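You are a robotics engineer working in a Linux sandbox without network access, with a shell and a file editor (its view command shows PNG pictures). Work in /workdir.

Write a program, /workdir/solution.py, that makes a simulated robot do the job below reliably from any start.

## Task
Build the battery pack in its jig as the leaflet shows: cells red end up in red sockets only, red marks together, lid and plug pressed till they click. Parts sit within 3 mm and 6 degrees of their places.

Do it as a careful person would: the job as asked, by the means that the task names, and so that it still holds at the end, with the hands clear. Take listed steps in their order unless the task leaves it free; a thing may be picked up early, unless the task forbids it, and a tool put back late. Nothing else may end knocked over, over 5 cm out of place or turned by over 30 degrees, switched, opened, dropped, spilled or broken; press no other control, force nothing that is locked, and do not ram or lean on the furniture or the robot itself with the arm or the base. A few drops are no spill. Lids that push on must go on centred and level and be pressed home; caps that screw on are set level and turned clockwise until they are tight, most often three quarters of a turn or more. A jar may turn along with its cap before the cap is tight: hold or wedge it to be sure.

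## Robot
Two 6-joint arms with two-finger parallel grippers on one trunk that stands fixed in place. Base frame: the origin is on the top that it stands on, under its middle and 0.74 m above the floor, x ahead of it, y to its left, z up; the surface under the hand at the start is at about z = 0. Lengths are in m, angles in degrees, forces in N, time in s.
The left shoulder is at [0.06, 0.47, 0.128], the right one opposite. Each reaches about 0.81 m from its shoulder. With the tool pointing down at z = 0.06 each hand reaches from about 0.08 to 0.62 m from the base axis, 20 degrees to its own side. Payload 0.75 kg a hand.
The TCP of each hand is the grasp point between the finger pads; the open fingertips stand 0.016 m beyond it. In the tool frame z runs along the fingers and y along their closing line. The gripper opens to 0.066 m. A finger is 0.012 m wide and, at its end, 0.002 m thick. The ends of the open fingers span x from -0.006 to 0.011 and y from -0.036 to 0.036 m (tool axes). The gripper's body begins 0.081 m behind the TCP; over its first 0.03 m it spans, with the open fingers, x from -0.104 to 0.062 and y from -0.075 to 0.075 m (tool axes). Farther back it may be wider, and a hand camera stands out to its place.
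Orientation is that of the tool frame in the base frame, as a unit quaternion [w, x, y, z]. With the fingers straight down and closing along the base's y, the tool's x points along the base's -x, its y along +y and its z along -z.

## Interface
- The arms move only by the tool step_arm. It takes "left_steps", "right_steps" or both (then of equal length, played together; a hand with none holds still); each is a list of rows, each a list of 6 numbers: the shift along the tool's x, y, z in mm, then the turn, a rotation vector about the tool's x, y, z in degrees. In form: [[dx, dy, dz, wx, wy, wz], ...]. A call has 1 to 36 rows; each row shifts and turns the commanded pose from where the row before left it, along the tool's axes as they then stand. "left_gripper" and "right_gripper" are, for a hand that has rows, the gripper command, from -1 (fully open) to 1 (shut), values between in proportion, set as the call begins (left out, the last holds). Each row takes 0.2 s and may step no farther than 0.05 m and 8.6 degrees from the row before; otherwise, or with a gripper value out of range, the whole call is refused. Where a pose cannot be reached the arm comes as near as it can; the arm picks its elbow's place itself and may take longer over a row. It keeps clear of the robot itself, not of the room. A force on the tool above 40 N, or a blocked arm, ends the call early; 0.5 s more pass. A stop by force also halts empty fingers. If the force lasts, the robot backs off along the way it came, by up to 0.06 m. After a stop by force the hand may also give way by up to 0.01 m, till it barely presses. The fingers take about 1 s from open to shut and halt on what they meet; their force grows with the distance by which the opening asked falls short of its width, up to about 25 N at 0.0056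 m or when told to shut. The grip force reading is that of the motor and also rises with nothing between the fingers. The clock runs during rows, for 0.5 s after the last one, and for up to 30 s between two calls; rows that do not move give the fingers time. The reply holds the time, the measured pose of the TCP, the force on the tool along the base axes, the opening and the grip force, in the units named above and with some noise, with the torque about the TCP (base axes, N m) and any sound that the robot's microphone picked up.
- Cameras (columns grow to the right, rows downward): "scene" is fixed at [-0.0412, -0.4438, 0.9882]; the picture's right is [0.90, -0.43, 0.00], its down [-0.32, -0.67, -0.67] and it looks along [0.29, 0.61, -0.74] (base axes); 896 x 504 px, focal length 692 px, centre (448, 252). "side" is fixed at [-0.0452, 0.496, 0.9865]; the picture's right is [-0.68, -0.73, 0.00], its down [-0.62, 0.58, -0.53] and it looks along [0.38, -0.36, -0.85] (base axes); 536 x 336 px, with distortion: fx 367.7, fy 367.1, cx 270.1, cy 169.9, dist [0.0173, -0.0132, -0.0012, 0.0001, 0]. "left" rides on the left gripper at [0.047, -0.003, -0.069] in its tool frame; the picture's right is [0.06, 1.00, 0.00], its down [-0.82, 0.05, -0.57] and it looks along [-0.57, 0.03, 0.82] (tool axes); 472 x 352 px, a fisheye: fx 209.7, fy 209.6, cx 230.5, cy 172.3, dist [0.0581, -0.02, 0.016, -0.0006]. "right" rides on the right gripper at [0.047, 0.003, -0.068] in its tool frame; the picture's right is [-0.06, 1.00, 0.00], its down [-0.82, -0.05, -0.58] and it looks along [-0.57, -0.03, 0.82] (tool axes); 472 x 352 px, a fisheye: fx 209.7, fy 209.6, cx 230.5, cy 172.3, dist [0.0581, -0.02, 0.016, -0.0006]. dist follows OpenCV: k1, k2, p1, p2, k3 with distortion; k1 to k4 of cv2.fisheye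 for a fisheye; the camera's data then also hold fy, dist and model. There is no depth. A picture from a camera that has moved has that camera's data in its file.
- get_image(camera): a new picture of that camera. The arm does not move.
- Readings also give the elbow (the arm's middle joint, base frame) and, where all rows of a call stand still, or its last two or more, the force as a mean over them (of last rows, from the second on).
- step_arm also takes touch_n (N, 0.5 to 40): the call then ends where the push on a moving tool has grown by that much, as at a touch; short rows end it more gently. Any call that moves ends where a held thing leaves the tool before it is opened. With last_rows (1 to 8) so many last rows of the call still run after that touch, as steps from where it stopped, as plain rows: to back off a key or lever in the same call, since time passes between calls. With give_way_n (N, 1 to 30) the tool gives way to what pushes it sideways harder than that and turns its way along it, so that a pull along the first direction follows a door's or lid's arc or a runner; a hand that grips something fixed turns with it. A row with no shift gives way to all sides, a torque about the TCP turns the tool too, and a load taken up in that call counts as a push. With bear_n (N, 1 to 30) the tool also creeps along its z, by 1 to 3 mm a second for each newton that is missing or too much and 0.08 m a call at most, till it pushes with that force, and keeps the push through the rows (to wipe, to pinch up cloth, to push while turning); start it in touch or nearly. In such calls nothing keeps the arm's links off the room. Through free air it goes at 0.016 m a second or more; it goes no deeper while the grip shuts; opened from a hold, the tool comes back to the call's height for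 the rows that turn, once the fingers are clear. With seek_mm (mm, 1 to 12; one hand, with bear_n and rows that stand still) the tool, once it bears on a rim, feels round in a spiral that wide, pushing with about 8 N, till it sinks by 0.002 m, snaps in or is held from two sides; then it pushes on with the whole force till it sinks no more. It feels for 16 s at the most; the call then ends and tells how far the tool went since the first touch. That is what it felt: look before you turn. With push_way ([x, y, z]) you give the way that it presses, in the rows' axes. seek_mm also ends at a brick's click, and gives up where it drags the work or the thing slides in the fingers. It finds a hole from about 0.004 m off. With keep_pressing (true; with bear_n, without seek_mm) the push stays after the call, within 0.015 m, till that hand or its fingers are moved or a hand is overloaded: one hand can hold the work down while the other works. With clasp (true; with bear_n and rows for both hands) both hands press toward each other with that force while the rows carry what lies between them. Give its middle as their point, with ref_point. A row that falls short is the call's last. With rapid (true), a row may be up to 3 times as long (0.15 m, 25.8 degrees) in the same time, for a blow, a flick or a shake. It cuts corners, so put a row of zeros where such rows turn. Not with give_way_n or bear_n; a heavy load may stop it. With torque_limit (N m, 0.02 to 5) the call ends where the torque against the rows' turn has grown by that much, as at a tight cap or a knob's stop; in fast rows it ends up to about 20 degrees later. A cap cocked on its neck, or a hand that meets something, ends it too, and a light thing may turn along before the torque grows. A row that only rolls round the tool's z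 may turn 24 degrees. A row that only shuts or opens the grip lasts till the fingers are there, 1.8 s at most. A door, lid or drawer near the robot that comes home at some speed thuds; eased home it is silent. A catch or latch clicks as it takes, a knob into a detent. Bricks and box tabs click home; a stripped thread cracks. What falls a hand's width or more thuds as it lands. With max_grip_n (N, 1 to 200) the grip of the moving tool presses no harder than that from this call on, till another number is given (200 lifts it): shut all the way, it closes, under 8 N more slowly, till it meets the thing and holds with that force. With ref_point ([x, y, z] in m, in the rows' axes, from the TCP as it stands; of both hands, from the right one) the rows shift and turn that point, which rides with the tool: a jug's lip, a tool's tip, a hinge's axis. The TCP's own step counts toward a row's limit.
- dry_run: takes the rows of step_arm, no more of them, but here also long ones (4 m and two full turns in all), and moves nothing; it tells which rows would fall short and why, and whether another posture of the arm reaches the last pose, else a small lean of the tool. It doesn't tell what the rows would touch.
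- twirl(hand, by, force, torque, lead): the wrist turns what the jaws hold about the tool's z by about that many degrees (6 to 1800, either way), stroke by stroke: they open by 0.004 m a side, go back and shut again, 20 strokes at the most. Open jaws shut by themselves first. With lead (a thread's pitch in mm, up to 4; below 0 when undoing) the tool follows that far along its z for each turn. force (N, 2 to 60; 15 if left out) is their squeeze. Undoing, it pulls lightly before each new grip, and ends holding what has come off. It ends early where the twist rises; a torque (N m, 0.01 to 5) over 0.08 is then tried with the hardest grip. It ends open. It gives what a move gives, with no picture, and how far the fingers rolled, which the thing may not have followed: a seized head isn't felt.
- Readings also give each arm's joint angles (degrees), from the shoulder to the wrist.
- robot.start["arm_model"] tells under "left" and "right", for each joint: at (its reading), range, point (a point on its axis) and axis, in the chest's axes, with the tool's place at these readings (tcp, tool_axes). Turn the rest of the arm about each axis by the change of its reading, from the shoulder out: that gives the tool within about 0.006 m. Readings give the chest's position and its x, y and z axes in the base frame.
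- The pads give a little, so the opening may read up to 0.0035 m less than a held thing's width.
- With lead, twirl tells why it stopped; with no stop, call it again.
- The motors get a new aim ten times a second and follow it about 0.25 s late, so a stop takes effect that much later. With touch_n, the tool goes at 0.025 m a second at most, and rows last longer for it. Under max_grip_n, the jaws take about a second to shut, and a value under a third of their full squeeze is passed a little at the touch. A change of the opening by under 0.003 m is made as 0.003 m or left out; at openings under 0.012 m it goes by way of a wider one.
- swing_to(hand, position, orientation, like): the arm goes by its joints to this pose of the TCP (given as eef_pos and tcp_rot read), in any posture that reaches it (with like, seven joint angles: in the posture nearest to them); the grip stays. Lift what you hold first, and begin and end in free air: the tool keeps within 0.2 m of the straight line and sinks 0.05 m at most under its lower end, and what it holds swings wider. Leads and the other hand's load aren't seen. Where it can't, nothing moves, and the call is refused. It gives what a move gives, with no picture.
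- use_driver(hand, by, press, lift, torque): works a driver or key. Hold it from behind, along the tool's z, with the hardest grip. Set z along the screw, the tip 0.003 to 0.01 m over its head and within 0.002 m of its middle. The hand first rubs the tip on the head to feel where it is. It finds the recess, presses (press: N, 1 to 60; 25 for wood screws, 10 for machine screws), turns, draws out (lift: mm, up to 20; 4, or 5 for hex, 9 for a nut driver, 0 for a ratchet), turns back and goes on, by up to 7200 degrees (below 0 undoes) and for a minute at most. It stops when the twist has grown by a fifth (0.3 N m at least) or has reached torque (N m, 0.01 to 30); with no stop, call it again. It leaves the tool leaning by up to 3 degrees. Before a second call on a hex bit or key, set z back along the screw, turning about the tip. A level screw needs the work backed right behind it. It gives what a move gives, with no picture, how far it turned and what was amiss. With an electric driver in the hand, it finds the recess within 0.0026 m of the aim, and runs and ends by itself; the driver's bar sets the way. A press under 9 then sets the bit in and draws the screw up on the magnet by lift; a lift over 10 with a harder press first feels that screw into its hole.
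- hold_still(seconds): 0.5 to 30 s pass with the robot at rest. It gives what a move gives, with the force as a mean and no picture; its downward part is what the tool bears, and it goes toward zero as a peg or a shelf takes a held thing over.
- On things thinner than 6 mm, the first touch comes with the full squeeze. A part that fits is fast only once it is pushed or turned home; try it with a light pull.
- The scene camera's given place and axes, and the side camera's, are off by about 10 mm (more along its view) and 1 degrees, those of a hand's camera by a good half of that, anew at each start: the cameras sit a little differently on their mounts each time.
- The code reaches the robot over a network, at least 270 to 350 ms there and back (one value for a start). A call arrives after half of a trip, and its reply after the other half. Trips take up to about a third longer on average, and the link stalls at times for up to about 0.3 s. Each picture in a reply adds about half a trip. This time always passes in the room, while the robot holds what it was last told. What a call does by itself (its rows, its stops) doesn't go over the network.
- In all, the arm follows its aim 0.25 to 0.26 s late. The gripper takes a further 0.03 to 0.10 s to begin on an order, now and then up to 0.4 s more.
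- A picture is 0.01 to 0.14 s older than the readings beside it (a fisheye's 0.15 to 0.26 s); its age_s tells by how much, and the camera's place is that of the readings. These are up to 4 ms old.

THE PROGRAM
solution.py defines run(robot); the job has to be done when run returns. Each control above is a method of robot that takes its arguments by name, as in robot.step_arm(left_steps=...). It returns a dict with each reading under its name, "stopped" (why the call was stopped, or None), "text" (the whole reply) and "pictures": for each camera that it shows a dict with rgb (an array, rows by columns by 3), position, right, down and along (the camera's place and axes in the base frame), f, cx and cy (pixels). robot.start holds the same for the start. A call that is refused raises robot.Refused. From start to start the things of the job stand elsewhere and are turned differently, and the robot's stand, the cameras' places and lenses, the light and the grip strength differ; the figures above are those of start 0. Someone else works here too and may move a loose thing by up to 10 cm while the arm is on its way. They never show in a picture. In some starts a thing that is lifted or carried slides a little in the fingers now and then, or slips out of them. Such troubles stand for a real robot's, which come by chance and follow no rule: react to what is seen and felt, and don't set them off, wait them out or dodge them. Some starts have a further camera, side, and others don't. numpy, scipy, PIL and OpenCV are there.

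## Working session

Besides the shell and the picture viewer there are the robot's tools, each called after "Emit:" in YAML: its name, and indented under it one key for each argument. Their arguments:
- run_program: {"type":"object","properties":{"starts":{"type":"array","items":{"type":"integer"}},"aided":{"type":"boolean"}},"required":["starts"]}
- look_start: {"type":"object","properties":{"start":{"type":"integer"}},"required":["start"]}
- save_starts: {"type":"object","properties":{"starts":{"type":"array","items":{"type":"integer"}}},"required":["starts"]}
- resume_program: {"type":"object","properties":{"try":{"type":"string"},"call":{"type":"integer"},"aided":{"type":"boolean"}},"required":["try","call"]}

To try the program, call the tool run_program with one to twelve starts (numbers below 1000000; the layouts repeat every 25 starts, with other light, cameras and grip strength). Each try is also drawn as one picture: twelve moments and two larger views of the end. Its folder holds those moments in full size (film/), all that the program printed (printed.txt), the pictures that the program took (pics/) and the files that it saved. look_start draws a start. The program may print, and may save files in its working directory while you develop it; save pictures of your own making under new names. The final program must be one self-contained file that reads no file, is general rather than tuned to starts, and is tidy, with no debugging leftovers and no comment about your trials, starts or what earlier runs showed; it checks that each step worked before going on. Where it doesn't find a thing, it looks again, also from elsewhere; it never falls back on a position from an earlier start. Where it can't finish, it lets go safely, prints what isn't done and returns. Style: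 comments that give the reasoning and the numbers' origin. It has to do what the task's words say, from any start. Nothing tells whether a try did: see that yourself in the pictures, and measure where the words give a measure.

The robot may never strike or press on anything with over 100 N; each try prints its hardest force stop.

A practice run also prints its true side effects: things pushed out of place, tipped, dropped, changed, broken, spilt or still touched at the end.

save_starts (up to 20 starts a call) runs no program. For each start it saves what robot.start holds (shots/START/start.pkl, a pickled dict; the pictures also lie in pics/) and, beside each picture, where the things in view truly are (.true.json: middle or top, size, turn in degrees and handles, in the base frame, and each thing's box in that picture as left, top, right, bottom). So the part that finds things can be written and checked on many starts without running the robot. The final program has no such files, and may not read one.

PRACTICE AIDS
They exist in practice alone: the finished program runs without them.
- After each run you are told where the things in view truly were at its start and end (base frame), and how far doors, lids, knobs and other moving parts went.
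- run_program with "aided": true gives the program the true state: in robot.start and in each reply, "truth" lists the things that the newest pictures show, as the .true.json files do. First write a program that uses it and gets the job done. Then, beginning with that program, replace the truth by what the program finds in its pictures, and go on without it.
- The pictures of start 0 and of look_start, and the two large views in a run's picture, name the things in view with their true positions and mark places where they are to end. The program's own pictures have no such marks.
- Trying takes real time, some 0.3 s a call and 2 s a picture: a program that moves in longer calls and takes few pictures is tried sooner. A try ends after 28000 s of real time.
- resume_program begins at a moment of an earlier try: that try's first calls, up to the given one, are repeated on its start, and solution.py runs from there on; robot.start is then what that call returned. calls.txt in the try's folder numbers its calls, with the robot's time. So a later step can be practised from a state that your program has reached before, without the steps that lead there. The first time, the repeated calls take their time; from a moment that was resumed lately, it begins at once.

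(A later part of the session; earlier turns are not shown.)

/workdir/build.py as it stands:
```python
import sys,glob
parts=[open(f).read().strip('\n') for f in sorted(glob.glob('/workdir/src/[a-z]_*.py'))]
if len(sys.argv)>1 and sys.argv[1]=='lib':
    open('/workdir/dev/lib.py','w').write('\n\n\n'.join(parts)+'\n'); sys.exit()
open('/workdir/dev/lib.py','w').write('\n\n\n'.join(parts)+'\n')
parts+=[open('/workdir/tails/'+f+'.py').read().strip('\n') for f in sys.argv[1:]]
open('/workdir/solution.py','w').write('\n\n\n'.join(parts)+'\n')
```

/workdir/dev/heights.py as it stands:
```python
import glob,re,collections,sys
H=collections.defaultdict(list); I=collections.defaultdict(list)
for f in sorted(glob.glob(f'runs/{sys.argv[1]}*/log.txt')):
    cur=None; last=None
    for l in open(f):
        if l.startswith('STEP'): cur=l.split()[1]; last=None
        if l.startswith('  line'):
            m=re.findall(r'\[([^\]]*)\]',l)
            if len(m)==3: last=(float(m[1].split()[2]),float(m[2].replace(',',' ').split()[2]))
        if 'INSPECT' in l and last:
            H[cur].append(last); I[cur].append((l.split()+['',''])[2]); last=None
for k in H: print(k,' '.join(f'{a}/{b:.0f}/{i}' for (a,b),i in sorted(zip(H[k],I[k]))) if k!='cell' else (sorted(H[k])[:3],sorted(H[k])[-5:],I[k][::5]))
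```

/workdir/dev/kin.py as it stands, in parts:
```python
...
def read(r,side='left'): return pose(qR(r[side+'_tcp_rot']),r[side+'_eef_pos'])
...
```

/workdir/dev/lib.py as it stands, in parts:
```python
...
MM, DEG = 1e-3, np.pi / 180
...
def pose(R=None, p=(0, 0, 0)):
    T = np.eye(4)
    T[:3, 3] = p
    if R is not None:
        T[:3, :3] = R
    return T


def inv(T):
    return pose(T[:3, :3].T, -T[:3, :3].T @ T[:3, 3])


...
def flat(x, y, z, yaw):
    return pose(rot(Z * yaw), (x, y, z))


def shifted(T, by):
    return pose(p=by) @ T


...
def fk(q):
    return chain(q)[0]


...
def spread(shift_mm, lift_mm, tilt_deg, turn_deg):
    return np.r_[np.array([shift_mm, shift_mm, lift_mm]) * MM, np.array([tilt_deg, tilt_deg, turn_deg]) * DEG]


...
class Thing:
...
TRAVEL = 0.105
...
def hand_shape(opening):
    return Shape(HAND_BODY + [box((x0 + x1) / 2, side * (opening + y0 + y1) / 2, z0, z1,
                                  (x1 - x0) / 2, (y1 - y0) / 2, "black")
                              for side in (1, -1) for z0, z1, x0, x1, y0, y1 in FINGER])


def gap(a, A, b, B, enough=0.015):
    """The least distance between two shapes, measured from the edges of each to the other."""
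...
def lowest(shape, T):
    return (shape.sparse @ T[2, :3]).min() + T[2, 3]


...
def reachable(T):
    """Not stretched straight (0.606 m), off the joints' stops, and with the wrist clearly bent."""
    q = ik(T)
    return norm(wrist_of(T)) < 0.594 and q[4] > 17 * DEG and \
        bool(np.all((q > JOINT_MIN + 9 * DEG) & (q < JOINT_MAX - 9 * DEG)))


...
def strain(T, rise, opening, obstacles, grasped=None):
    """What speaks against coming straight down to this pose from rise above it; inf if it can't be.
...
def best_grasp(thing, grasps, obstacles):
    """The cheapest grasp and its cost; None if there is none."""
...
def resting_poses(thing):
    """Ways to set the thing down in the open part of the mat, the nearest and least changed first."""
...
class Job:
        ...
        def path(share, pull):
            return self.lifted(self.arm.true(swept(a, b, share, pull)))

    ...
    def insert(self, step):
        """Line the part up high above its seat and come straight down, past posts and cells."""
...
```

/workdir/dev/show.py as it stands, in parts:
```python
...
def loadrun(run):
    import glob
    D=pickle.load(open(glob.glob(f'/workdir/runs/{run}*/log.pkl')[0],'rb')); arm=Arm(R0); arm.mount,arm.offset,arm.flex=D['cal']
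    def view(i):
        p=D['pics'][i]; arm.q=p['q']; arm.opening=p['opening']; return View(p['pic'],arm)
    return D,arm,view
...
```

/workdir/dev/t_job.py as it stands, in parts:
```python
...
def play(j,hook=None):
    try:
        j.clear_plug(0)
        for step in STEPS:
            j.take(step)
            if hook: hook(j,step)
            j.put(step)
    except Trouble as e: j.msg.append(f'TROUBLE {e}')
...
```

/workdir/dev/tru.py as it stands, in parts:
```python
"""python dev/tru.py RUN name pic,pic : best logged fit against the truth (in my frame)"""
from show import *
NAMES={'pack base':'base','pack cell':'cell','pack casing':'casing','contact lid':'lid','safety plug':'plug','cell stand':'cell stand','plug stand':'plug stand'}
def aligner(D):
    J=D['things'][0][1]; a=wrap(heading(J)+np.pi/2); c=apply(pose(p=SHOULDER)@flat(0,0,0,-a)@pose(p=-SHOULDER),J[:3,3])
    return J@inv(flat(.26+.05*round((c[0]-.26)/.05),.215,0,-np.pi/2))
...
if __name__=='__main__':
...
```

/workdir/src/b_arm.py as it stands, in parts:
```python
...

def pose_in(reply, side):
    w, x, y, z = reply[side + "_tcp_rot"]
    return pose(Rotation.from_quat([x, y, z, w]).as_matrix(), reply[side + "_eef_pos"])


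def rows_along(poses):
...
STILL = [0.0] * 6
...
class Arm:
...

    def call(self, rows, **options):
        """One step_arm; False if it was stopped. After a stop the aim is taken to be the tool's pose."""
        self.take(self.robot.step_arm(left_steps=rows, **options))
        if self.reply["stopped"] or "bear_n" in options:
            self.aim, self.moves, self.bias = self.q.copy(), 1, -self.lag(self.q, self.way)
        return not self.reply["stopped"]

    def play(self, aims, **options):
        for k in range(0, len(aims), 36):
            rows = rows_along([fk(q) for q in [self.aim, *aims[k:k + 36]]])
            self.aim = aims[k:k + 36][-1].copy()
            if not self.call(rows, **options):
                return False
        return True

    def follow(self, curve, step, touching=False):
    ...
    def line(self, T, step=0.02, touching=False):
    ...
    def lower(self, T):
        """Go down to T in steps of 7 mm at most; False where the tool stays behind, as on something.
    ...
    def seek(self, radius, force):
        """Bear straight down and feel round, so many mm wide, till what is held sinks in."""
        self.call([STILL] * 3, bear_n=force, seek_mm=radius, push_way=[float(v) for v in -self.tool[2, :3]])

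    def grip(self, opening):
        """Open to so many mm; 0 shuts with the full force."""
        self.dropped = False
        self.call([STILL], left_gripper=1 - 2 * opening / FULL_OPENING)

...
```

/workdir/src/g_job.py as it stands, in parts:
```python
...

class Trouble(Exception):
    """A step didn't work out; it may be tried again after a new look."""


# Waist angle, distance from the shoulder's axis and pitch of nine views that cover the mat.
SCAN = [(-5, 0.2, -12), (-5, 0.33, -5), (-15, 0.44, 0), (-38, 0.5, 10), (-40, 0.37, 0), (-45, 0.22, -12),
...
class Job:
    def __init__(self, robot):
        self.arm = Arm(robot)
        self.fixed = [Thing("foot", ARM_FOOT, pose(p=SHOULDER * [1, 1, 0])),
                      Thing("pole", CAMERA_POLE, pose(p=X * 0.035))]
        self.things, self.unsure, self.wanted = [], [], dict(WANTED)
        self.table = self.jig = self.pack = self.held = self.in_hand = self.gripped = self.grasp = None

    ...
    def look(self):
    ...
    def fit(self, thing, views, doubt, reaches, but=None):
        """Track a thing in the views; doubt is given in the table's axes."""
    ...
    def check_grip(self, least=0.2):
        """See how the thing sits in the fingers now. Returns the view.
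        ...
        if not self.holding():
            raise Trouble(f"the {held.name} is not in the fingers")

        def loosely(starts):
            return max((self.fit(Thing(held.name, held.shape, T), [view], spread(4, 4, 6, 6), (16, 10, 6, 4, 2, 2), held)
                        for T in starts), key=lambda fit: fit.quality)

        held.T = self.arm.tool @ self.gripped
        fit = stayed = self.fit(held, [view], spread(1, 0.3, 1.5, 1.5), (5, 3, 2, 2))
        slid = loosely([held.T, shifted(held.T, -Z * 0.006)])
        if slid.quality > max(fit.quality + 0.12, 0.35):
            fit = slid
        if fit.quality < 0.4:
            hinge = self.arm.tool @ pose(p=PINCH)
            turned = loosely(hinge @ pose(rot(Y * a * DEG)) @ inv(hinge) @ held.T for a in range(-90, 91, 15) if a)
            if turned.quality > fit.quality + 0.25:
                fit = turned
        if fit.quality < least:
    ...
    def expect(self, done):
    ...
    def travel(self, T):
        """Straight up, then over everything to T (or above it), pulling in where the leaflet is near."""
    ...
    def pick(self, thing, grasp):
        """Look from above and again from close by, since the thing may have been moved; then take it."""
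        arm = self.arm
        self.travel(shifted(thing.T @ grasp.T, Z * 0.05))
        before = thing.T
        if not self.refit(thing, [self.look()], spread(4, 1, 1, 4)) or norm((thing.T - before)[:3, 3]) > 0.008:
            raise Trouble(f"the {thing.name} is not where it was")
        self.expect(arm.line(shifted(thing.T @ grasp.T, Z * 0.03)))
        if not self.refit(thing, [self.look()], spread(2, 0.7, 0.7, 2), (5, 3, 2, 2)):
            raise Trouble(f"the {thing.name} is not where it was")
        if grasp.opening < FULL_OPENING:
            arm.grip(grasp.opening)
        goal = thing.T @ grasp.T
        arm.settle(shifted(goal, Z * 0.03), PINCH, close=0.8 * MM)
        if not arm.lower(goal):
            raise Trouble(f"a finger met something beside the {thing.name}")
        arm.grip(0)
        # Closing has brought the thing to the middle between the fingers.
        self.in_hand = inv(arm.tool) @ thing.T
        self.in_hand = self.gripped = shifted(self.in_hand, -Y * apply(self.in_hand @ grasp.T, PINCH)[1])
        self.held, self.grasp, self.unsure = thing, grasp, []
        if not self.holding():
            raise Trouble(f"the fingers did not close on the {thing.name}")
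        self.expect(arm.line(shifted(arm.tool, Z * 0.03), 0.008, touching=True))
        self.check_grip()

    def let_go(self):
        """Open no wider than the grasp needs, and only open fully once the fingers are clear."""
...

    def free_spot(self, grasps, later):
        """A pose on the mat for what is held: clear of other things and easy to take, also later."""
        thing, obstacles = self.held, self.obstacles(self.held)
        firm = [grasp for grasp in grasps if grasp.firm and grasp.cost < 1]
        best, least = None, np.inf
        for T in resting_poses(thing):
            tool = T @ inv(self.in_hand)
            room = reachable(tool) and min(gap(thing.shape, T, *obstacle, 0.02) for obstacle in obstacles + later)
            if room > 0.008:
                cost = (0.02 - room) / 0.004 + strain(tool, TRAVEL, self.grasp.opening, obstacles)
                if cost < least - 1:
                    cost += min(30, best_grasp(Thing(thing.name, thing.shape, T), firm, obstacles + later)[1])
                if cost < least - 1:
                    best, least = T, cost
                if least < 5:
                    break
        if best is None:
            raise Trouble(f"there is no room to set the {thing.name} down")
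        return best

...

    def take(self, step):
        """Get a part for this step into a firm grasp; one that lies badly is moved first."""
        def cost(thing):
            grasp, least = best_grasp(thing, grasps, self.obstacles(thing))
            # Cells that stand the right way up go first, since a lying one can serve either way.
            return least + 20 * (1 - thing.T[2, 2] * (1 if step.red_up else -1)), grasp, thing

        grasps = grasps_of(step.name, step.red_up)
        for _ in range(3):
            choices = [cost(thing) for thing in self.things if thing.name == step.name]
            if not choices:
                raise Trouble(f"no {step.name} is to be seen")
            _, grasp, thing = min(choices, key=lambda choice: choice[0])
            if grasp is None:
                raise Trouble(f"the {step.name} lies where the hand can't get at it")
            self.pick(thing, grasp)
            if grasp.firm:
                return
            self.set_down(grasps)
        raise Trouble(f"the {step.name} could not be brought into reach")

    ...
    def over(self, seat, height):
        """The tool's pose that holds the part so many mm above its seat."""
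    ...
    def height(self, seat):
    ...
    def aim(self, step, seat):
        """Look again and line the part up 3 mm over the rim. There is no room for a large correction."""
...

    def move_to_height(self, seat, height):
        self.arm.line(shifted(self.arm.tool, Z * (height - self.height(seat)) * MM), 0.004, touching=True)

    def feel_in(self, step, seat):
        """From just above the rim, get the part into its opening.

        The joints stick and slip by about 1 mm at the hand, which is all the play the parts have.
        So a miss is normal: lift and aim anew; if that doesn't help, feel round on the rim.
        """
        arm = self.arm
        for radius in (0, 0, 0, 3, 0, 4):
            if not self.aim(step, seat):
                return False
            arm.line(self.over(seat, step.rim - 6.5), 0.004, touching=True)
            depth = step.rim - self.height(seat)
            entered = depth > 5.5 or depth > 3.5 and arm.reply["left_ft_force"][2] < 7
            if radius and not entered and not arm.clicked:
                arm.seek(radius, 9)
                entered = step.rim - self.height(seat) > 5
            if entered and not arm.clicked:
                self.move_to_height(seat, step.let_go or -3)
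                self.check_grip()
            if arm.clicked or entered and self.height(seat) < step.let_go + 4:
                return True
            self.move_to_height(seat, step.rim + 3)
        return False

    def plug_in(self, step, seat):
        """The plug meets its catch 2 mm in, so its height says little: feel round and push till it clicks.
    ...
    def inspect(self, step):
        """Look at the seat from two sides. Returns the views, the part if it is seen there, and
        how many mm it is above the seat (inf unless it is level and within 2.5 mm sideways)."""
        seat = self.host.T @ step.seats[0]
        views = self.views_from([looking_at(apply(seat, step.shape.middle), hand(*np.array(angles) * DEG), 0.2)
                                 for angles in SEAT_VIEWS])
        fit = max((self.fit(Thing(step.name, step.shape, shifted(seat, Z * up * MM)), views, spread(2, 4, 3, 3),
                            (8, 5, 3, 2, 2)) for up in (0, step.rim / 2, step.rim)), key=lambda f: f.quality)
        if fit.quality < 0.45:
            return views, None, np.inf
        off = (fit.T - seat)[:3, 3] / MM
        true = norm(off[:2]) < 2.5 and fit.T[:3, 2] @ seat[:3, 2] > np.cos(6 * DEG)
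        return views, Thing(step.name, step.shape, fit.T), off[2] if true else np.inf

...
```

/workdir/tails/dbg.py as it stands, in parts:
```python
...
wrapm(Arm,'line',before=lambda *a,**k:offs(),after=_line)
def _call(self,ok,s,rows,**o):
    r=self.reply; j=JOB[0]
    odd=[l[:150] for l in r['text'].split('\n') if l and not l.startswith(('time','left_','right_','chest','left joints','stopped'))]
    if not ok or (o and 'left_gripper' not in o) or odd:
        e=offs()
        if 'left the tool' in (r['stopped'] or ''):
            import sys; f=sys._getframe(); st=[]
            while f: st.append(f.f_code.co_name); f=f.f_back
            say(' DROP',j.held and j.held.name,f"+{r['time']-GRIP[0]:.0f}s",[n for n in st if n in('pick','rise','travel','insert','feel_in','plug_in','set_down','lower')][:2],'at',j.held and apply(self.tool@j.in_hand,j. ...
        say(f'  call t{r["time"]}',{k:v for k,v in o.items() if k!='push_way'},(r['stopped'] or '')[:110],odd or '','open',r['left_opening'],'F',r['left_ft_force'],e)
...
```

```bash
cd /workdir && python - <<'EOF'
import re
p='src/g_job.py'; s=open(p).read()
def rep(a,b,cnt=1):
    global s
    assert s.count(a)>=1,a
    s=s.replace(a,b) if cnt==0 else s.replace(a,b,cnt)
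rep('''class Trouble(Exception):
    """A step didn't work out; it may be tried again after a new look."""


''','')
rep("self.table = self.jig = self.pack = self.held = self.in_hand = self.gripped = self.grasp = None",
    "self.table = self.jig = self.pack = None\n        self.held = self.grasp = self.origin = self.gripped = self.in_hand = None")
rep("spread(1, 0.3, 1.5, 1.5), (5, 3, 2, 2))\n        slid","spread(1, 0.3, 0.4, 1), (5, 3, 2, 2))\n        slid")
rep("self.held, self.grasp, self.unsure = thing, grasp, []","self.held, self.grasp, self.origin, self.unsure = thing, grasp, thing.T, []")
a=s.index("    def free_spot"); b=s.index("    def take(")
s=s[:a]+'''    def putting_at(self, T):
        """The tool's pose that sets the held thing down at T; higher where the fingertips would touch first."""
        tool = T @ inv(self.in_hand)
        return shifted(tool, Z * max(0, MM - lowest(hand_shape(self.grasp.opening), tool)))

    def free_spot(self, grasps, later):
        """A pose on the mat for what is held: clear of other things and easy to take, also later.

        If there is none, the thing goes back to where it came from.
        """
        thing, obstacles = self.held, self.obstacles(self.held)
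        firm = [grasp for grasp in grasps if grasp.firm and grasp.cost < 1]
        best, least = self.origin, np.inf
        for T in resting_poses(thing):
            tool = self.putting_at(T)
            fall = (tool @ self.in_hand - T)[2, 3] / MM
            room = fall < 5 and reachable(tool) and \\
                min(gap(thing.shape, T, *obstacle, 0.02) for obstacle in obstacles + later)
            if room > 0.008:
                cost = (0.02 - room) / 0.004 + fall / 4 + strain(tool, TRAVEL, self.grasp.opening, obstacles)
                if cost < least - 1:
                    cost += min(30, best_grasp(Thing(thing.name, thing.shape, T), firm, obstacles + later)[1])
                if cost < least - 1:
                    best, least = T, cost
                if least < 5:
                    break
        return best

    def set_down(self, grasps, later=()):
        thing, T = self.held, self.free_spot(grasps, list(later))
        self.travel(self.putting_at(T))
        self.check_grip(least=0)
        self.expect(self.arm.line(shifted(self.putting_at(T), Z * 0.02)))
        self.arm.lower(shifted(self.putting_at(T), -Z * 0.002))
        self.let_go()
        thing.T = flat(*thing.T[:2, 3], 0, 0) @ pose(T[:3, :3], Z * T[2, 3])

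'''+s[b:]
rep('''        """Get a part for this step into a firm grasp; one that lies badly is moved first."""''',
    '''        """Get a part for this step into a firm grasp; one that lies badly is moved first.

        A part that is perched on the seat is in any other's way, so it is the one to take.
        """''')
rep("choices = [cost(thing) for thing in self.things if thing.name == step.name]",
    "choices = [cost(thing) for thing in self.unsure or self.things if thing.name == step.name]")
rep("for radius in (0, 0, 0, 3, 0, 4):","for radius in (0, 0, 3, 0, 4, 5):")
rep('''                self.move_to_height(seat, step.let_go or -3)
                self.check_grip()
            if arm.clicked or entered and self.height(seat) < step.let_go + 4:
                return True
            self.move_to_height(seat, step.rim + 3)
''','''                self.move_to_height(seat, step.let_go or -3)
                if not step.let_go and self.height(seat) > 2 and not arm.clicked:
                    arm.seek(4, 9)  # a long part can tip in the fingers, one end in and one on the rim
                self.check_grip()
            if arm.clicked or entered and self.height(seat) < step.let_go + 4:
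                return True
            arm.line(self.over(seat, step.rim + 3), 0.004, touching=True)
''')
rep('''                return True
            self.move_to_height(seat, step.rim + 3)
''','''                return True
            arm.line(self.over(seat, step.rim + 3), 0.004, touching=True)
''')
rep('''    def move_to_height(self, seat, height):
        self.arm.line(shifted(self.arm.tool, Z * (height - self.height(seat)) * MM), 0.004, touching=True)

''','')
rep("                self.move_to_height(seat, step.let_go or -3)\n",
    "                arm.line(shifted(arm.tool, Z * ((step.let_go or -3) - self.height(seat)) * MM), 0.004, touching=True)\n")
rep('''how many mm it is above the seat (inf unless it is level and within 2.5 mm sideways)."""''',
    '''how many mm its highest corner is above the seat (inf if it is 2.5 mm aside or leans by 6 degrees)."""''')
rep('''        return views, Thing(step.name, step.shape, fit.T), off[2] if true else np.inf''',
    '''        height = off[2] + np.abs(fit.T[2, :2]) @ step.shape.reach[:2] / MM
        return views, Thing(step.name, step.shape, fit.T), height if true else np.inf''')
open(p,'w').write(s)

p='src/b_arm.py'; s=open(p).read()
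rep('''def pose_in(reply, side):''','''class Trouble(Exception):
    """A step didn't work out; it may be tried again after a new look."""


def pose_in(reply, side):''')
rep('''    def call(self, rows, **options):
        """One step_arm; False if it was stopped. After a stop the aim is taken to be the tool's pose."""
        self.take(self.robot.step_arm(left_steps=rows, **options))
''','''    def call(self, rows, aim, **options):
        """One step_arm that ends at this aim; False if it was stopped. The aim is then the tool's pose."""
        try:
            self.take(self.robot.step_arm(left_steps=rows, **options))
        except self.robot.Refused as refusal:
            raise Trouble(f"a move was refused: {refusal}") from refusal
        self.aim = aim.copy()
''')
rep('''    def play(self, aims, **options):
        for k in range(0, len(aims), 36):
            rows = rows_along([fk(q) for q in [self.aim, *aims[k:k + 36]]])
            self.aim = aims[k:k + 36][-1].copy()
            if not self.call(rows, **options):
                return False
        return True
''','''    def play(self, aims):
        """Go through these joint aims, in calls of 36 rows at most."""
        parts = [aims[k:k + 36] for k in range(0, len(aims), 36)]
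        return all(self.call(rows_along([fk(q) for q in [self.aim, *part]]), part[-1]) for part in parts)
''')
rep("self.call([STILL] * 3, bear_n","self.call([STILL] * 3, self.aim, bear_n")
rep("self.call([STILL], left_gripper","self.call([STILL], self.aim, left_gripper")
open(p,'w').write(s)
p='tails/dbg.py'; s=open(p).read()
rep("def _call(self,ok,s,rows,**o):","def _call(self,ok,s,rows,aim,**o):")
open(p,'w').write(s)
EOF
python build.py dbg && python -c "import solution" && rm -f log.txt; sed -n 1,40p dev/t_job.py
```

```text
"""offline: the job's decisions on true layouts, no robot. python dev/t_job.py [layouts]"""
from t_plan import *
import lib
def jig_x(i):
    for t in lay.things(i):
        if t['name']=='leaflet' and t['centre'][1]<0: return t['centre'][0]-.319
    return {t['name']:t['centre'][0] for t in lay.things(i)}['flight camera']-.065
class A: clicked=False
class Fake(Job):
    def __init__(s,i):
        W=world(i); s.fixed=[t for t in W if t.name in('foot','pole','leaflet')]; s.jig=Thing('jig',JIG,flat(jig_x(i),.215,0,-np.pi/2))
        s.things=[s.jig]+[t for t in W if t not in s.fixed]; s.pack=s.held=None; s.msg=[]; s.arm=A(); s.unsure=[]
        if len(s.fixed)<3: s.fixed.append(Thing('leaflet',LEAFLET,flat(jig_x(i)+.319-.096,.215,0,0)@LEAFLET_LEAN))
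    def pick(s,t,g):
        c=g.cost+strain(t.T@g.T,TRAVEL,g.opening,s.obstacles(t)); s.held,s.grasp,s.in_hand=t,g,inv(g.T)
        if c>3.5 or not g.firm: s.msg.append(f"{t.name}{'' if g.firm else '*'} c{c:.0f} w{g.width:.0f} t{np.arccos(-(t.T@g.T)[2,2])/DEG:.0f}")
    def set_down(s,grasps,later=()):
        t0=time.time(); T=s.free_spot(grasps,list(later)); s.msg.append(f'->{(T[:2,3]*1e3).round().astype(int)}'+f' {time.time()-t0:.0f}s'*(time.time()-t0>3)); s.held.T=T; s.held=None
    def put(s,step):
        seat=s.choose_seat(step); tool=s.host.T@seat@inv(s.in_hand)
        c=strain(shifted(tool,Z*step.let_go*MM),.04,min(s.grasp.opening,round(s.grasp.width)+9),s.obstacles(s.held))
        if c>7: s.msg.append(f'seat {step.label} c{c:.0f}')
        s.things.remove(s.held); s.held=None
        if s.pack: s.pack.shape=s.pack.shape.joined(step.shape,step.seats[0])
        else: s.pack=Thing('pack',BASE,s.jig.T@step.seats[0]); s.things.append(s.pack)
def play(j,hook=None):
    try:
        j.clear_plug(0)
        for step in STEPS:
            j.take(step)
            if hook: hook(j,step)
            j.put(step)
    except Trouble as e: j.msg.append(f'TROUBLE {e}')
if __name__=='__main__':
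  for i in (map(int,sys.argv[1:]) if sys.argv[1:] else range(25)):
    j=Fake(i); t0=time.time(); n=len(j.things); play(j); print(i,f'{time.time()-t0:.0f}s n{n}','; '.join(j.msg),flush=True)
```

```bash
cd /workdir && sed -i 's/s.held,s.grasp,s.in_hand=t,g,inv(g.T)/s.held,s.grasp,s.in_hand,s.origin=t,g,inv(g.T),t.T/' dev/t_job.py && python dev/t_job.py 7 12 1
```

```text
7 4s n12 plug c6 w22 t30; ->[440 320]
12 2s n12 
1 4s n13 lid* c9 w59 t50; ->[340  20]; plug* c7 w30 t0; ->[480 400]
```

Emit:
run_program:
  starts: [7,12,16,17,18,19,20,21]
  aided: true

```text
start 7: the program ran to its end; ended at 896 s after 557 calls; force stops 0; side effects: none; picture: runs/020_start7/film.png
truly, at the start (base frame, m): pack base middle [0.312, 0.074, 0.043], turned -178.0 degrees; pack cell middle [0.251, 0.182, 0.035], turned 1.0 degrees; pack cell middle [0.282, 0.423, 0.04], turned -88.0 degrees; pack cell middle [0.339, 0.493, 0.035], turned -108.0 degrees; pack cell middle [0.336, 0.377, 0.04], turned -88.0 degrees; pack cell middle [0.494, 0.234, 0.035], turned -8.0 degrees; pack cell middle [0.386, 0.427, 0.04], turned -88.0 degrees; pack casing middle [0.481, 0.124, 0.035], turned -118.0 degrees; contact lid middle [0.323, -0.039, 0.01], turned -112.0 degrees; safety plug middle [0.415, 0.299, 0.015], turned -23.0 degrees; motor arm middle [0.387, -0.273, 0.018], turned -89.0 degrees; motor arm middle [0.458, -0.273, 0.018], turned -86.0 degrees; motor arm middle [0.315, -0.273, 0.018], turned -93.0 degrees; leaflet middle [0.679, -0.505, 0.133], turned -90.0 degrees; motor arm middle [0.252, -0.273, 0.018], turned -88.0 degrees; cell stand middle [0.335, 0.401, 0.011], turned -88.0 degrees
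truly, at the end (base frame, m): pack base middle [0.361, 0.215, 0.051], turned -90.0 degrees; pack cell middle [0.349, 0.24, 0.051], turned -37.0 degrees; pack cell middle [0.348, 0.215, 0.051], turned -123.0 degrees; pack cell middle [0.349, 0.19, 0.051], turned 178.0 degrees; pack cell middle [0.373, 0.24, 0.051], turned -122.0 degrees; pack cell middle [0.373, 0.215, 0.051], turned 20.0 degrees; pack cell middle [0.373, 0.19, 0.051], turned 148.0 degrees; pack casing middle [0.361, 0.215, 0.051], turned 90.0 degrees; contact lid middle [0.361, 0.215, 0.098], turned -90.0 degrees; safety plug middle [0.361, 0.227, 0.114], turned 89.0 degrees; motor arm middle [0.387, -0.273, 0.018], turned -89.0 degrees; motor arm middle [0.458, -0.273, 0.018], turned -86.0 degrees; motor arm middle [0.315, -0.273, 0.018], turned -93.0 degrees; cell stand middle [0.335, 0.401, 0.011], turned -88.0 degrees; leaflet middle [0.679, -0.505, 0.133], turned -90.0 degrees; motor arm middle [0.252, -0.273, 0.018], turned -88.0 degrees
The battery pack is built.

start 12: the program ran to its end; ended at 905 s after 567 calls; force stops 0; side effects: none; picture: runs/020_start12/film.png
truly, at the start (base frame, m): pack base middle [0.203, 0.035, 0.043], turned -70.0 degrees; pack cell middle [0.157, 0.321, 0.035], turned -100.0 degrees; pack cell middle [0.249, 0.392, 0.04], turned -76.0 degrees; pack cell middle [0.441, 0.495, 0.035], turned -75.0 degrees; pack cell middle [0.311, 0.357, 0.04], turned -76.0 degrees; pack cell middle [0.464, 0.282, 0.035], turned -75.0 degrees; pack cell middle [0.35, 0.416, 0.04], turned -76.0 degrees; pack casing middle [0.221, 0.172, 0.035], turned -68.0 degrees; contact lid middle [0.461, 0.02, 0.01], turned -52.0 degrees; safety plug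 middle [0.465, 0.382, 0.012], turned 150.0 degrees; motor arm middle [0.387, -0.273, 0.018], turned -89.0 degrees; motor arm middle [0.458, -0.273, 0.018], turned -86.0 degrees; motor arm middle [0.315, -0.273, 0.018], turned -93.0 degrees; leaflet middle [0.679, -0.505, 0.133], turned -90.0 degrees; motor arm middle [0.252, -0.273, 0.018], turned -88.0 degrees; cell stand middle [0.306, 0.381, 0.011], turned -76.0 degrees
truly, at the end (base frame, m): pack base middle [0.36, 0.215, 0.051], turned -90.0 degrees; pack cell middle [0.372, 0.216, 0.051], turned -37.0 degrees; pack cell middle [0.372, 0.191, 0.051], turned -124.0 degrees; pack cell middle [0.348, 0.24, 0.051], turned -168.0 degrees; pack cell middle [0.372, 0.24, 0.051], turned -77.0 degrees; pack cell middle [0.347, 0.19, 0.051], turned -137.0 degrees; pack cell middle [0.347, 0.215, 0.051], turned -105.0 degrees; pack casing middle [0.121, 0.124, 0.03], turned -45.0 degrees; contact lid middle [0.461, 0.02, 0.01], turned -52.0 degrees; safety plug middle [0.488, 0.444, 0.007], turned -30.0 degrees; speed controller middle [0.275, -0.14, 0.005], turned -82.0 degrees; flight controller middle [0.355, -0.14, 0.005], turned -104.0 degrees; motor arm middle [0.387, -0.273, 0.018], turned -89.0 degrees; motor arm middle [0.458, -0.273, 0.018], turned -86.0 degrees; motor arm middle [0.315, -0.273, 0.018], turned -93.0 degrees; flight camera middle [0.425, -0.141, 0.013], turned -78.0 degrees
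casing: the held thing left the tool
casing: no casing is to be seen
casing: no casing is to be seen
casing: no casing is to be seen
casing: no casing is to be seen
casing: no casing is to be seen
casing: no casing is to be seen
casing: no casing is to be seen
Stopped: gave up on the casing.
Not done: casing, lid, plug.

start 16: the program ran to its end; ended at 1480 s after 922 calls; force stops 0; side effects: none; picture: runs/020_start16/film.png
truly, at the start (base frame, m): pack base middle [0.17, 0.215, 0.043], turned 124.0 degrees; pack cell middle [0.298, 0.082, 0.035], turned 0.0 degrees; pack cell middle [0.245, 0.412, 0.04], turned -93.0 degrees; pack cell middle [0.272, 0.489, 0.035], turned 127.0 degrees; pack cell middle [0.295, 0.362, 0.04], turned -93.0 degrees; pack cell middle [0.479, 0.202, 0.035], turned -151.0 degrees; pack cell middle [0.349, 0.407, 0.04], turned -93.0 degrees; pack casing middle [0.508, 0.109, 0.035], turned -130.0 degrees; contact lid middle [0.381, 0.007, 0.01], turned 105.0 degrees; safety plug middle [0.531, 0.342, 0.007], turned -28.0 degrees; motor arm middle [0.387, -0.273, 0.018], turned -89.0 degrees; motor arm middle [0.458, -0.273, 0.018], turned -86.0 degrees; motor arm middle [0.315, -0.273, 0.018], turned -93.0 degrees; cell stand middle [0.296, 0.386, 0.011], turned -93.0 degrees; leaflet middle [0.679, -0.505, 0.133], turned -90.0 degrees; motor arm middle [0.252, -0.273, 0.018], turned -88.0 degrees
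truly, at the end (base frame, m): pack base middle [0.36, 0.215, 0.051], turned -90.0 degrees; pack cell middle [0.373, 0.215, 0.051], turned 55.0 degrees; pack cell middle [0.373, 0.24, 0.051], turned -105.0 degrees; pack cell middle [0.348, 0.19, 0.051], turned 34.0 degrees; pack cell middle [0.373, 0.19, 0.051], turned -178.0 degrees; pack cell middle [0.348, 0.24, 0.051], turned 67.0 degrees; pack cell middle [0.348, 0.215, 0.051], turned -124.0 degrees; pack casing middle [0.36, 0.215, 0.051], turned -90.0 degrees; contact lid middle [0.36, 0.215, 0.097], turned -90.0 degrees; safety plug middle [0.36, 0.227, 0.113], turned 90.0 degrees; motor arm middle [0.387, -0.273, 0.018], turned -89.0 degrees; motor arm middle [0.458, -0.273, 0.018], turned -86.0 degrees; motor arm middle [0.315, -0.273, 0.018], turned -93.0 degrees; cell stand middle [0.296, 0.386, 0.011], turned -93.0 degrees; leaflet middle [0.679, -0.505, 0.133], turned -90.0 degrees; plug stand middle [0.485, 0.375, 0.007], turned -90.0 degrees
cell 3: the cell did not go in
cell 4: the cell did not go in
The battery pack is built.

start 17: the program ran to its end; ended at 932 s after 551 calls; force stops 0; side effects: none; picture: runs/020_start17/film.png
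truly, at the start (base frame, m): pack base middle [0.181, 0.173, 0.043], turned -29.0 degrees; pack cell middle [0.185, 0.303, 0.035], turned -42.0 degrees; pack cell middle [0.302, 0.407, 0.04], turned -97.0 degrees; pack cell middle [0.329, 0.49, 0.035], turned -34.0 degrees; pack cell middle [0.348, 0.353, 0.04], turned -97.0 degrees; pack cell middle [0.499, 0.098, 0.035], turned -99.0 degrees; pack cell middle [0.405, 0.395, 0.04], turned -97.0 degrees; pack casing middle [0.206, 0.003, 0.035], turned -100.0 degrees; contact lid middle [0.396, 0.018, 0.01], turned 61.0 degrees; safety plug middle [0.481, 0.288, 0.007], turned -116.0 degrees; motor arm middle [0.387, -0.273, 0.018], turned -89.0 degrees; motor arm middle [0.458, -0.273, 0.018], turned -86.0 degrees; motor arm middle [0.315, -0.273, 0.018], turned -93.0 degrees; leaflet middle [0.679, -0.505, 0.133], turned -90.0 degrees; motor arm middle [0.252, -0.273, 0.018], turned -88.0 degrees; cell stand middle [0.351, 0.377, 0.011], turned -97.0 degrees
truly, at the end (base frame, m): pack base middle [0.361, 0.215, 0.051], turned -90.0 degrees; pack cell middle [0.348, 0.24, 0.051], turned -73.0 degrees; pack cell middle [0.348, 0.214, 0.051], turned -124.0 degrees; pack cell middle [0.373, 0.215, 0.051], turned -32.0 degrees; pack cell middle [0.372, 0.19, 0.051], turned 145.0 degrees; pack cell middle [0.349, 0.19, 0.051], turned 49.0 degrees; pack cell middle [0.373, 0.24, 0.051], turned -123.0 degrees; pack casing middle [0.361, 0.214, 0.051], turned -90.0 degrees; contact lid middle [0.361, 0.215, 0.097], turned -90.0 degrees; safety plug middle [0.36, 0.227, 0.113], turned 90.0 degrees; motor arm middle [0.387, -0.273, 0.018], turned -89.0 degrees; cell stand middle [0.351, 0.377, 0.011], turned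 -97.0 degrees; motor arm middle [0.458, -0.273, 0.018], turned -86.0 degrees; motor arm middle [0.315, -0.273, 0.018], turned -93.0 degrees; leaflet middle [0.679, -0.505, 0.133], turned -90.0 degrees; plug stand middle [0.485, 0.375, 0.007], turned -90.0 degrees
The battery pack is built.

start 18: the program ran to its end; ended at 858 s after 534 calls; force stops 0; side effects: none; picture: runs/020_start18/film.png
truly, at the start (base frame, m): pack base middle [0.178, -0.053, 0.043], turned -129.0 degrees; pack cell middle [0.253, 0.217, 0.035], turned -142.0 degrees; pack cell middle [0.196, 0.378, 0.04], turned -76.0 degrees; pack cell middle [0.298, 0.466, 0.035], turned 5.0 degrees; pack cell middle [0.258, 0.343, 0.04], turned -76.0 degrees; pack cell middle [0.408, 0.331, 0.035], turned -21.0 degrees; pack cell middle [0.297, 0.402, 0.04], turned -76.0 degrees; pack casing middle [0.5, 0.255, 0.035], turned -140.0 degrees; contact lid middle [0.438, 0.067, 0.01], turned -102.0 degrees; safety plug middle [0.55, 0.449, 0.007], turned -76.0 degrees; motor arm middle [0.387, -0.273, 0.018], turned -89.0 degrees; motor arm middle [0.458, -0.273, 0.018], turned -86.0 degrees; motor arm middle [0.315, -0.273, 0.018], turned -93.0 degrees; leaflet middle [0.679, -0.505, 0.133], turned -90.0 degrees; motor arm middle [0.252, -0.273, 0.018], turned -88.0 degrees; plug stand middle [0.485, 0.375, 0.007], turned -90.0 degrees
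truly, at the end (base frame, m): pack base middle [0.361, 0.215, 0.051], turned -90.0 degrees; pack cell middle [0.348, 0.24, 0.051], turned 170.0 degrees; pack cell middle [0.373, 0.189, 0.051], turned -122.0 degrees; pack cell middle [0.373, 0.214, 0.051], turned 11.0 degrees; pack cell middle [0.373, 0.239, 0.051], turned -93.0 degrees; pack cell middle [0.349, 0.19, 0.051], turned -86.0 degrees; pack cell middle [0.348, 0.215, 0.051], turned -101.0 degrees; pack casing middle [0.361, 0.214, 0.051], turned 90.0 degrees; contact lid middle [0.361, 0.215, 0.097], turned -90.0 degrees; safety plug middle [0.36, 0.227, 0.113], turned 90.0 degrees; motor arm middle [0.387, -0.273, 0.018], turned -89.0 degrees; motor arm middle [0.458, -0.273, 0.018], turned -86.0 degrees; motor arm middle [0.315, -0.273, 0.018], turned -93.0 degrees; cell stand middle [0.252, 0.367, 0.011], turned -76.0 degrees; leaflet middle [0.679, -0.505, 0.133], turned -90.0 degrees; motor arm middle [0.252, -0.273, 0.018], turned -88.0 degrees
The battery pack is built.

start 19: the program ran to its end; ended at 988 s after 582 calls; force stops 0; side effects: none; picture: runs/020_start19/film.png
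truly, at the start (base frame, m): pack base middle [0.142, 0.039, 0.043], turned 100.0 degrees; pack cell middle [0.202, 0.299, 0.035], turned -177.0 degrees; pack cell middle [0.283, 0.412, 0.04], turned -80.0 degrees; pack cell middle [0.473, 0.504, 0.035], turned -121.0 degrees; pack cell middle [0.343, 0.375, 0.04], turned -80.0 degrees; pack cell middle [0.394, 0.384, 0.04], turned -80.0 degrees; pack cell middle [0.386, 0.431, 0.04], turned -80.0 degrees; pack casing middle [0.237, 0.099, 0.035], turned -98.0 degrees; contact lid middle [0.383, 0.013, 0.01], turned 77.0 degrees; safety plug middle [0.468, 0.432, 0.007], turned -109.0 degrees; speed controller middle [0.275, -0.14, 0.005], turned -82.0 degrees; flight controller middle [0.355, -0.14, 0.005], turned -104.0 degrees; flight camera middle [0.425, -0.141, 0.013], turned -78.0 degrees; cell stand middle [0.339, 0.398, 0.011], turned -80.0 degrees; click-in battery middle [0.515, -0.17, 0.015], turned -95.0 degrees; motor arm middle [0.315, -0.273, 0.018], turned -93.0 degrees
truly, at the end (base frame, m): pack base middle [0.36, 0.215, 0.051], turned -90.0 degrees; pack cell middle [0.348, 0.24, 0.051], turned 123.0 degrees; pack cell middle [0.348, 0.214, 0.051], turned -107.0 degrees; pack cell middle [0.372, 0.215, 0.051], turned -123.0 degrees; pack cell middle [0.372, 0.24, 0.051], turned -108.0 degrees; pack cell middle [0.348, 0.189, 0.051], turned -108.0 degrees; pack cell middle [0.372, 0.19, 0.051], turned -167.0 degrees; pack casing middle [0.36, 0.215, 0.051], turned -90.0 degrees; contact lid middle [0.361, 0.215, 0.098], turned -90.0 degrees; safety plug middle [0.36, 0.227, 0.114], turned 90.0 degrees; motor arm middle [0.315, -0.273, 0.018], turned -93.0 degrees; motor arm middle [0.252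, -0.273, 0.018], turned -88.0 degrees; motor arm middle [0.387, -0.273, 0.018], turned -89.0 degrees; cell stand middle [0.339, 0.398, 0.011], turned -80.0 degrees; leaflet middle [0.622, 0.183, 0.133], turned -91.0 degrees; motor arm middle [0.458, -0.273, 0.018], turned -86.0 degrees
base: the base is not where it was
The battery pack is built.

start 20: the program ran to its end; ended at 890 s after 539 calls; force stops 0; side effects: none; picture: runs/020_start20/film.png
truly, at the start (base frame, m): pack base middle [0.162, 0.141, 0.043], turned -88.0 degrees; pack cell middle [0.192, 0.294, 0.035], turned 132.0 degrees; pack cell middle [0.256, 0.399, 0.04], turned -92.0 degrees; pack cell middle [0.205, 0.486, 0.035], turned 90.0 degrees; pack cell middle [0.306, 0.349, 0.04], turned -92.0 degrees; pack cell middle [0.358, 0.347, 0.04], turned -92.0 degrees; pack cell middle [0.36, 0.395, 0.04], turned -92.0 degrees; pack casing middle [0.457, 0.252, 0.035], turned 157.0 degrees; contact lid middle [0.283, 0.015, 0.01], turned -80.0 degrees; safety plug middle [0.427, 0.439, 0.007], turned 24.0 degrees; cell stand middle [0.307, 0.373, 0.011], turned -92.0 degrees; leaflet middle [0.629, -0.505, 0.133], turned -90.0 degrees; motor arm middle [0.408, -0.273, 0.018], turned -86.0 degrees; motor arm middle [0.337, -0.273, 0.018], turned -89.0 degrees; plug stand middle [0.435, 0.375, 0.007], turned -90.0 degrees; motor arm middle [0.265, -0.273, 0.018], turned -93.0 degrees
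truly, at the end (base frame, m): pack base middle [0.311, 0.214, 0.051], turned -90.0 degrees; pack cell middle [0.298, 0.239, 0.051], turned 85.0 degrees; pack cell middle [0.323, 0.239, 0.051], turned -124.0 degrees; pack cell middle [0.323, 0.215, 0.051], turned 87.0 degrees; pack cell middle [0.298, 0.215, 0.051], turned -105.0 degrees; pack cell middle [0.298, 0.19, 0.051], turned -108.0 degrees; pack cell middle [0.322, 0.19, 0.051], turned 147.0 degrees; pack casing middle [0.311, 0.214, 0.051], turned 90.0 degrees; contact lid middle [0.311, 0.214, 0.097], turned -90.0 degrees; safety plug middle [0.31, 0.227, 0.113], turned 90.0 degrees; leaflet middle [0.629, -0.505, 0.133], turned -90.0 degrees; motor arm middle [0.408, -0.273, 0.018], turned -86.0 degrees; cell stand middle [0.307, 0.373, 0.011], turned -92.0 degrees; motor arm middle [0.337, -0.273, 0.018], turned -89.0 degrees; motor arm middle [0.265, -0.273, 0.018], turned -93.0 degrees; plug stand middle [0.435, 0.375, 0.007], turned -90.0 degrees
lid: the lid is not where it was
The battery pack is built.

start 21: the program ran to its end; ended at 922 s after 569 calls; force stops 0; side effects: none; picture: runs/020_start21/film.png
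truly, at the start (base frame, m): pack base middle [0.478, 0.08, 0.043], turned 162.0 degrees; pack cell middle [0.206, 0.159, 0.035], turned 147.0 degrees; pack cell middle [0.298, 0.414, 0.04], turned -90.0 degrees; pack cell middle [0.215, 0.419, 0.035], turned -104.0 degrees; pack cell middle [0.35, 0.366, 0.04], turned -90.0 degrees; pack cell middle [0.443, 0.346, 0.035], turned -35.0 degrees; pack cell middle [0.402, 0.414, 0.04], turned -90.0 degrees; pack casing middle [0.222, 0.257, 0.035], turned 128.0 degrees; contact lid middle [0.358, -0.001, 0.01], turned -83.0 degrees; safety plug middle [0.499, 0.481, 0.007], turned 101.0 degrees; motor arm middle [0.387, -0.273, 0.018], turned -89.0 degrees; motor arm middle [0.458, -0.273, 0.018], turned -86.0 degrees; motor arm middle [0.315, -0.273, 0.018], turned -93.0 degrees; cell stand middle [0.35, 0.39, 0.011], turned -90.0 degrees; leaflet middle [0.679, -0.505, 0.133], turned -90.0 degrees; motor arm middle [0.252, -0.273, 0.018], turned -88.0 degrees
truly, at the end (base frame, m): pack base middle [0.36, 0.215, 0.051], turned -90.0 degrees; pack cell middle [0.348, 0.19, 0.051], turned 135.0 degrees; pack cell middle [0.348, 0.214, 0.051], turned -122.0 degrees; pack cell middle [0.348, 0.239, 0.051], turned -177.0 degrees; pack cell middle [0.373, 0.24, 0.051], turned -122.0 degrees; pack cell middle [0.373, 0.215, 0.051], turned -19.0 degrees; pack cell middle [0.373, 0.19, 0.051], turned -33.0 degrees; pack casing middle [0.36, 0.214, 0.051], turned 90.0 degrees; contact lid middle [0.361, 0.214, 0.098], turned -90.0 degrees; safety plug middle [0.361, 0.226, 0.114], turned 90.0 degrees; motor arm middle [0.387, -0.273, 0.018], turned -89.0 degrees; motor arm middle [0.458, -0.273, 0.018], turned -86.0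 degrees; motor arm middle [0.315, -0.273, 0.018], turned -93.0 degrees; cell stand middle [0.349, 0.39, 0.011], turned -90.0 degrees; leaflet middle [0.679, -0.505, 0.133], turned -90.0 degrees; motor arm middle [0.252, -0.273, 0.018], turned -88.0 degrees
lid: the lid is not where it was
The battery pack is built.
```

```bash
cd /workdir && python dev/summ.py 020 | cut -c1-420; awk '/STEP casing/,/END/' runs/020_start12/log.txt | cut -c1-230 | head -14; grep -h DROP runs/0[12]*/log.txt | cut -c1-100
```

```text
start7 BUILT base:3~+54s c4:1~+24s plug:1s~+12s t 895.7 cpu 39
start12 FAILED pre:0(Fpl)~+2s c3:1~+39s c4:1~+2s c6:1~+2s~+34s casing:0[DROP +7s [travel, insert]]![MISSED pack casing [0.121, 0.124, 0.03] tilt 90]<no casing is to be seen>xN<gave up on the casing.><casing, lid, plug.> t 905.0 cpu 49
start16 BUILT c1:1~+2s c2:1~+28s c3:4~+2s~+39s~+69s~+102s<the cell did not go in>!~+33s c4:6s~+2s~+8s~+26s~+35s~+76s~+101s~+104s~+125s<the cell did not go in>!~+8s~+33s~+41s c5:1~+30s c6:7ss~+2s~+36s~+70s~+73s~+82s~+111s~+119s~+145s casing:1(Fca)~+7s~+39s lid:5ss~+13s plug:1s~+2s! t 1480.2 cpu 56
start17 BUILT base:2 c1:1~+37s c6:1~+38s lid:1P plug:1s(Fpl) t 931.9 cpu 36
start18 BUILT base:2 c1:1~+34s c4:1~+8s lid:1P t 857.7 cpu 35
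start19 BUILT base:2(Fba)<the base is not where it was>! c1:1~+40s c4:1~+36s c5:1~+41s c6:1~+2s~+40s plug:1s(Fpl) t 987.8 cpu 40
start20 BUILT lid:1<the lid is not where it was>!P t 889.4 cpu 37
start21 BUILT c5:1~+27s~+36s c6:1~+28s lid:1<the lid is not where it was>! plug:1s(Fpl) t 921.8 cpu 38
STEP casing t 586.6
 SURVEY pic 83 jig [350 212   8]; pack [349 212  52]; cell stand [296 378  14]; plug stand [430 375   8]; casing [211 169  36]; lid [450  16  10]; plug [479 440   8]; leaflet [651 285 128]
 PICK casing [210.6 169.3  36.5] firm 59.2 66 tilt 0 cost 0.1 q [-63.   5. 117.  -0.  59.   6.]
   fit casing pic84 q0.89 n486 [-0.5  0.8  0.6  0.7  0.1  0. ] at [210. 170.   1.]
   fit casing pic85 q0.93 n556 [ 0.2 -0.1 -0.2 -0.1 -0.1  0.1] at [210.1 169.9   0.9]
   fit casing(held) pic86 q0.88 n598 [ 0.   0.3 -0.6 -0.2 -0.1 -0.1] at [210.8 170.3  29.5]
   fit casing pic86 q0.87 n598 [ 0.   0.3 -0.6 -0.2 -0.1 -0.1] at [210.9 170.3  29.5]
   fit casing pic86 q0.87 n598 [ 0.   0.3  5.4 -0.2 -0.1 -0.1] at [210.9 170.3  29.5]
 DROP casing +7s ['travel', 'insert'] at [212.1 170.  142.1]
  call t637.9 {} stopped in row 1 (left hand): the held thing left the tool; the commanded pose is now the measured one  open 0.0 F [1.6, -3.3, 1.8] 
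PRINT casing: the held thing left the tool
   fit casing pic88 q0.29 n543 [ -0.6   0.3 -14.3  -0.8   1.3  -0.3] at [348.3 212.4   1.7]
   fit casing pic88 q0.22 n697 [ 1.8  1.9 -0.6  1.5  1.3  0.2] at [350.8 214.   26.4]
   fit casing pic88 q0.21 n691 [  1.9   1.8 -11.5   1.4   1.2   0.2] at [350.8 213.9  26.6]
 DROP cell +3s ['pick'] at [410.8 394.8  68.5]
 DROP base +3s ['pick'] at [172.1 215.   74.9]
 DROP casing +3s ['pick'] at [507.5 105.1  64.5]
 DROP cell +2s ['pick'] at [334.1 487.3  61.8]
 DROP lid +3s ['pick'] at [399.8  79.   42.6]
 DROP lid +4s ['rise', 'travel'] at [395.3  81.   16. ]
 DROP cell +2s ['pick'] at [517.1 252.   59.4]
 DROP lid +3s ['pick'] at [373.8  28.6  42.2]
 DROP casing +7s ['travel', 'insert'] at [212.1 170.  142.1]
```

```bash
cd /workdir && python - <<'EOF'
import sys; sys.path.insert(0,'dev')
from show import *
D,arm,view=loadrun('020_start12')
ims=[cv2.resize(D['pics'][i]['pic']['rgb'],None,fx=1.5,fy=1.5,interpolation=cv2.INTER_CUBIC) for i in (86,94,95,96)]
cv2.imwrite('/tmp/s.png',np.vstack([np.hstack(ims[:2]),np.hstack(ims[2:])])[...,::-1])
EOF
grep -A8 DROP runs/01[6-9]*/log.txt | grep -c xx; for f in runs/01[89]*/log.txt; do awk '/DROP/{print FILENAME, $0; f=1} f&&/PICK/{print "    ->",$0; f=0}' $f; done | cut -c1-150
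```

```text
0
runs/018_start10/log.txt  DROP cell +3s ['pick'] at [410.8 394.8  68.5]
    ->  PICK cell [411.1 394.1  41.4] firm 21 40 tilt 0 cost 0.0 q [-12.   7. 110.   0.  63.   3.]
runs/018_start16/log.txt  DROP base +3s ['pick'] at [172.1 215.   74.9]
    ->  PICK base [167.2 212.1  43.9] firm 51.7 66 tilt 0 cost 0.1 q [-67.  -1. 132.  -0.  49. -12.]
runs/018_start16/log.txt  DROP casing +3s ['pick'] at [507.5 105.1  64.5]
runs/018_start7/log.txt  DROP cell +2s ['pick'] at [334.1 487.3  61.8]
    ->  PICK cell [332.8 487.9  35.9] firm 21 40 tilt 0 cost 0.0 q [  3.  -7. 129.   0.  58.   3.]
runs/018_start9/log.txt  DROP lid +3s ['pick'] at [399.8  79.   42.6]
    ->  PICK lid [396.3  80.3  12.2] firm 58.8 66 tilt 0 cost 1.0 q [-50.  39.  71.  -0.  70.  71.]
runs/018_start9/log.txt  DROP lid +4s ['rise', 'travel'] at [395.3  81.   16. ]
    ->  PICK lid [394.9  81.   12.1] firm 58.8 66 tilt 0 cost 1.2 q [-50.  39.  72.  -0.  70.  71.]
runs/019_start2/log.txt  DROP cell +2s ['pick'] at [517.1 252.   59.4]
    ->  PICK cell [517.8 253.4  36.3] firm 21 40 tilt 0 cost 0.0 q [-25.  34.  69.   0.  77.   5.]
runs/019_start2/log.txt  DROP lid +3s ['pick'] at [373.8  28.6  42.2]
    ->  PICK lid [372.8  30.5  10.9] firm 58.8 66 tilt 1 cost 0.3 q [-55.  45.  60.  -0.  75.  32.]
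```

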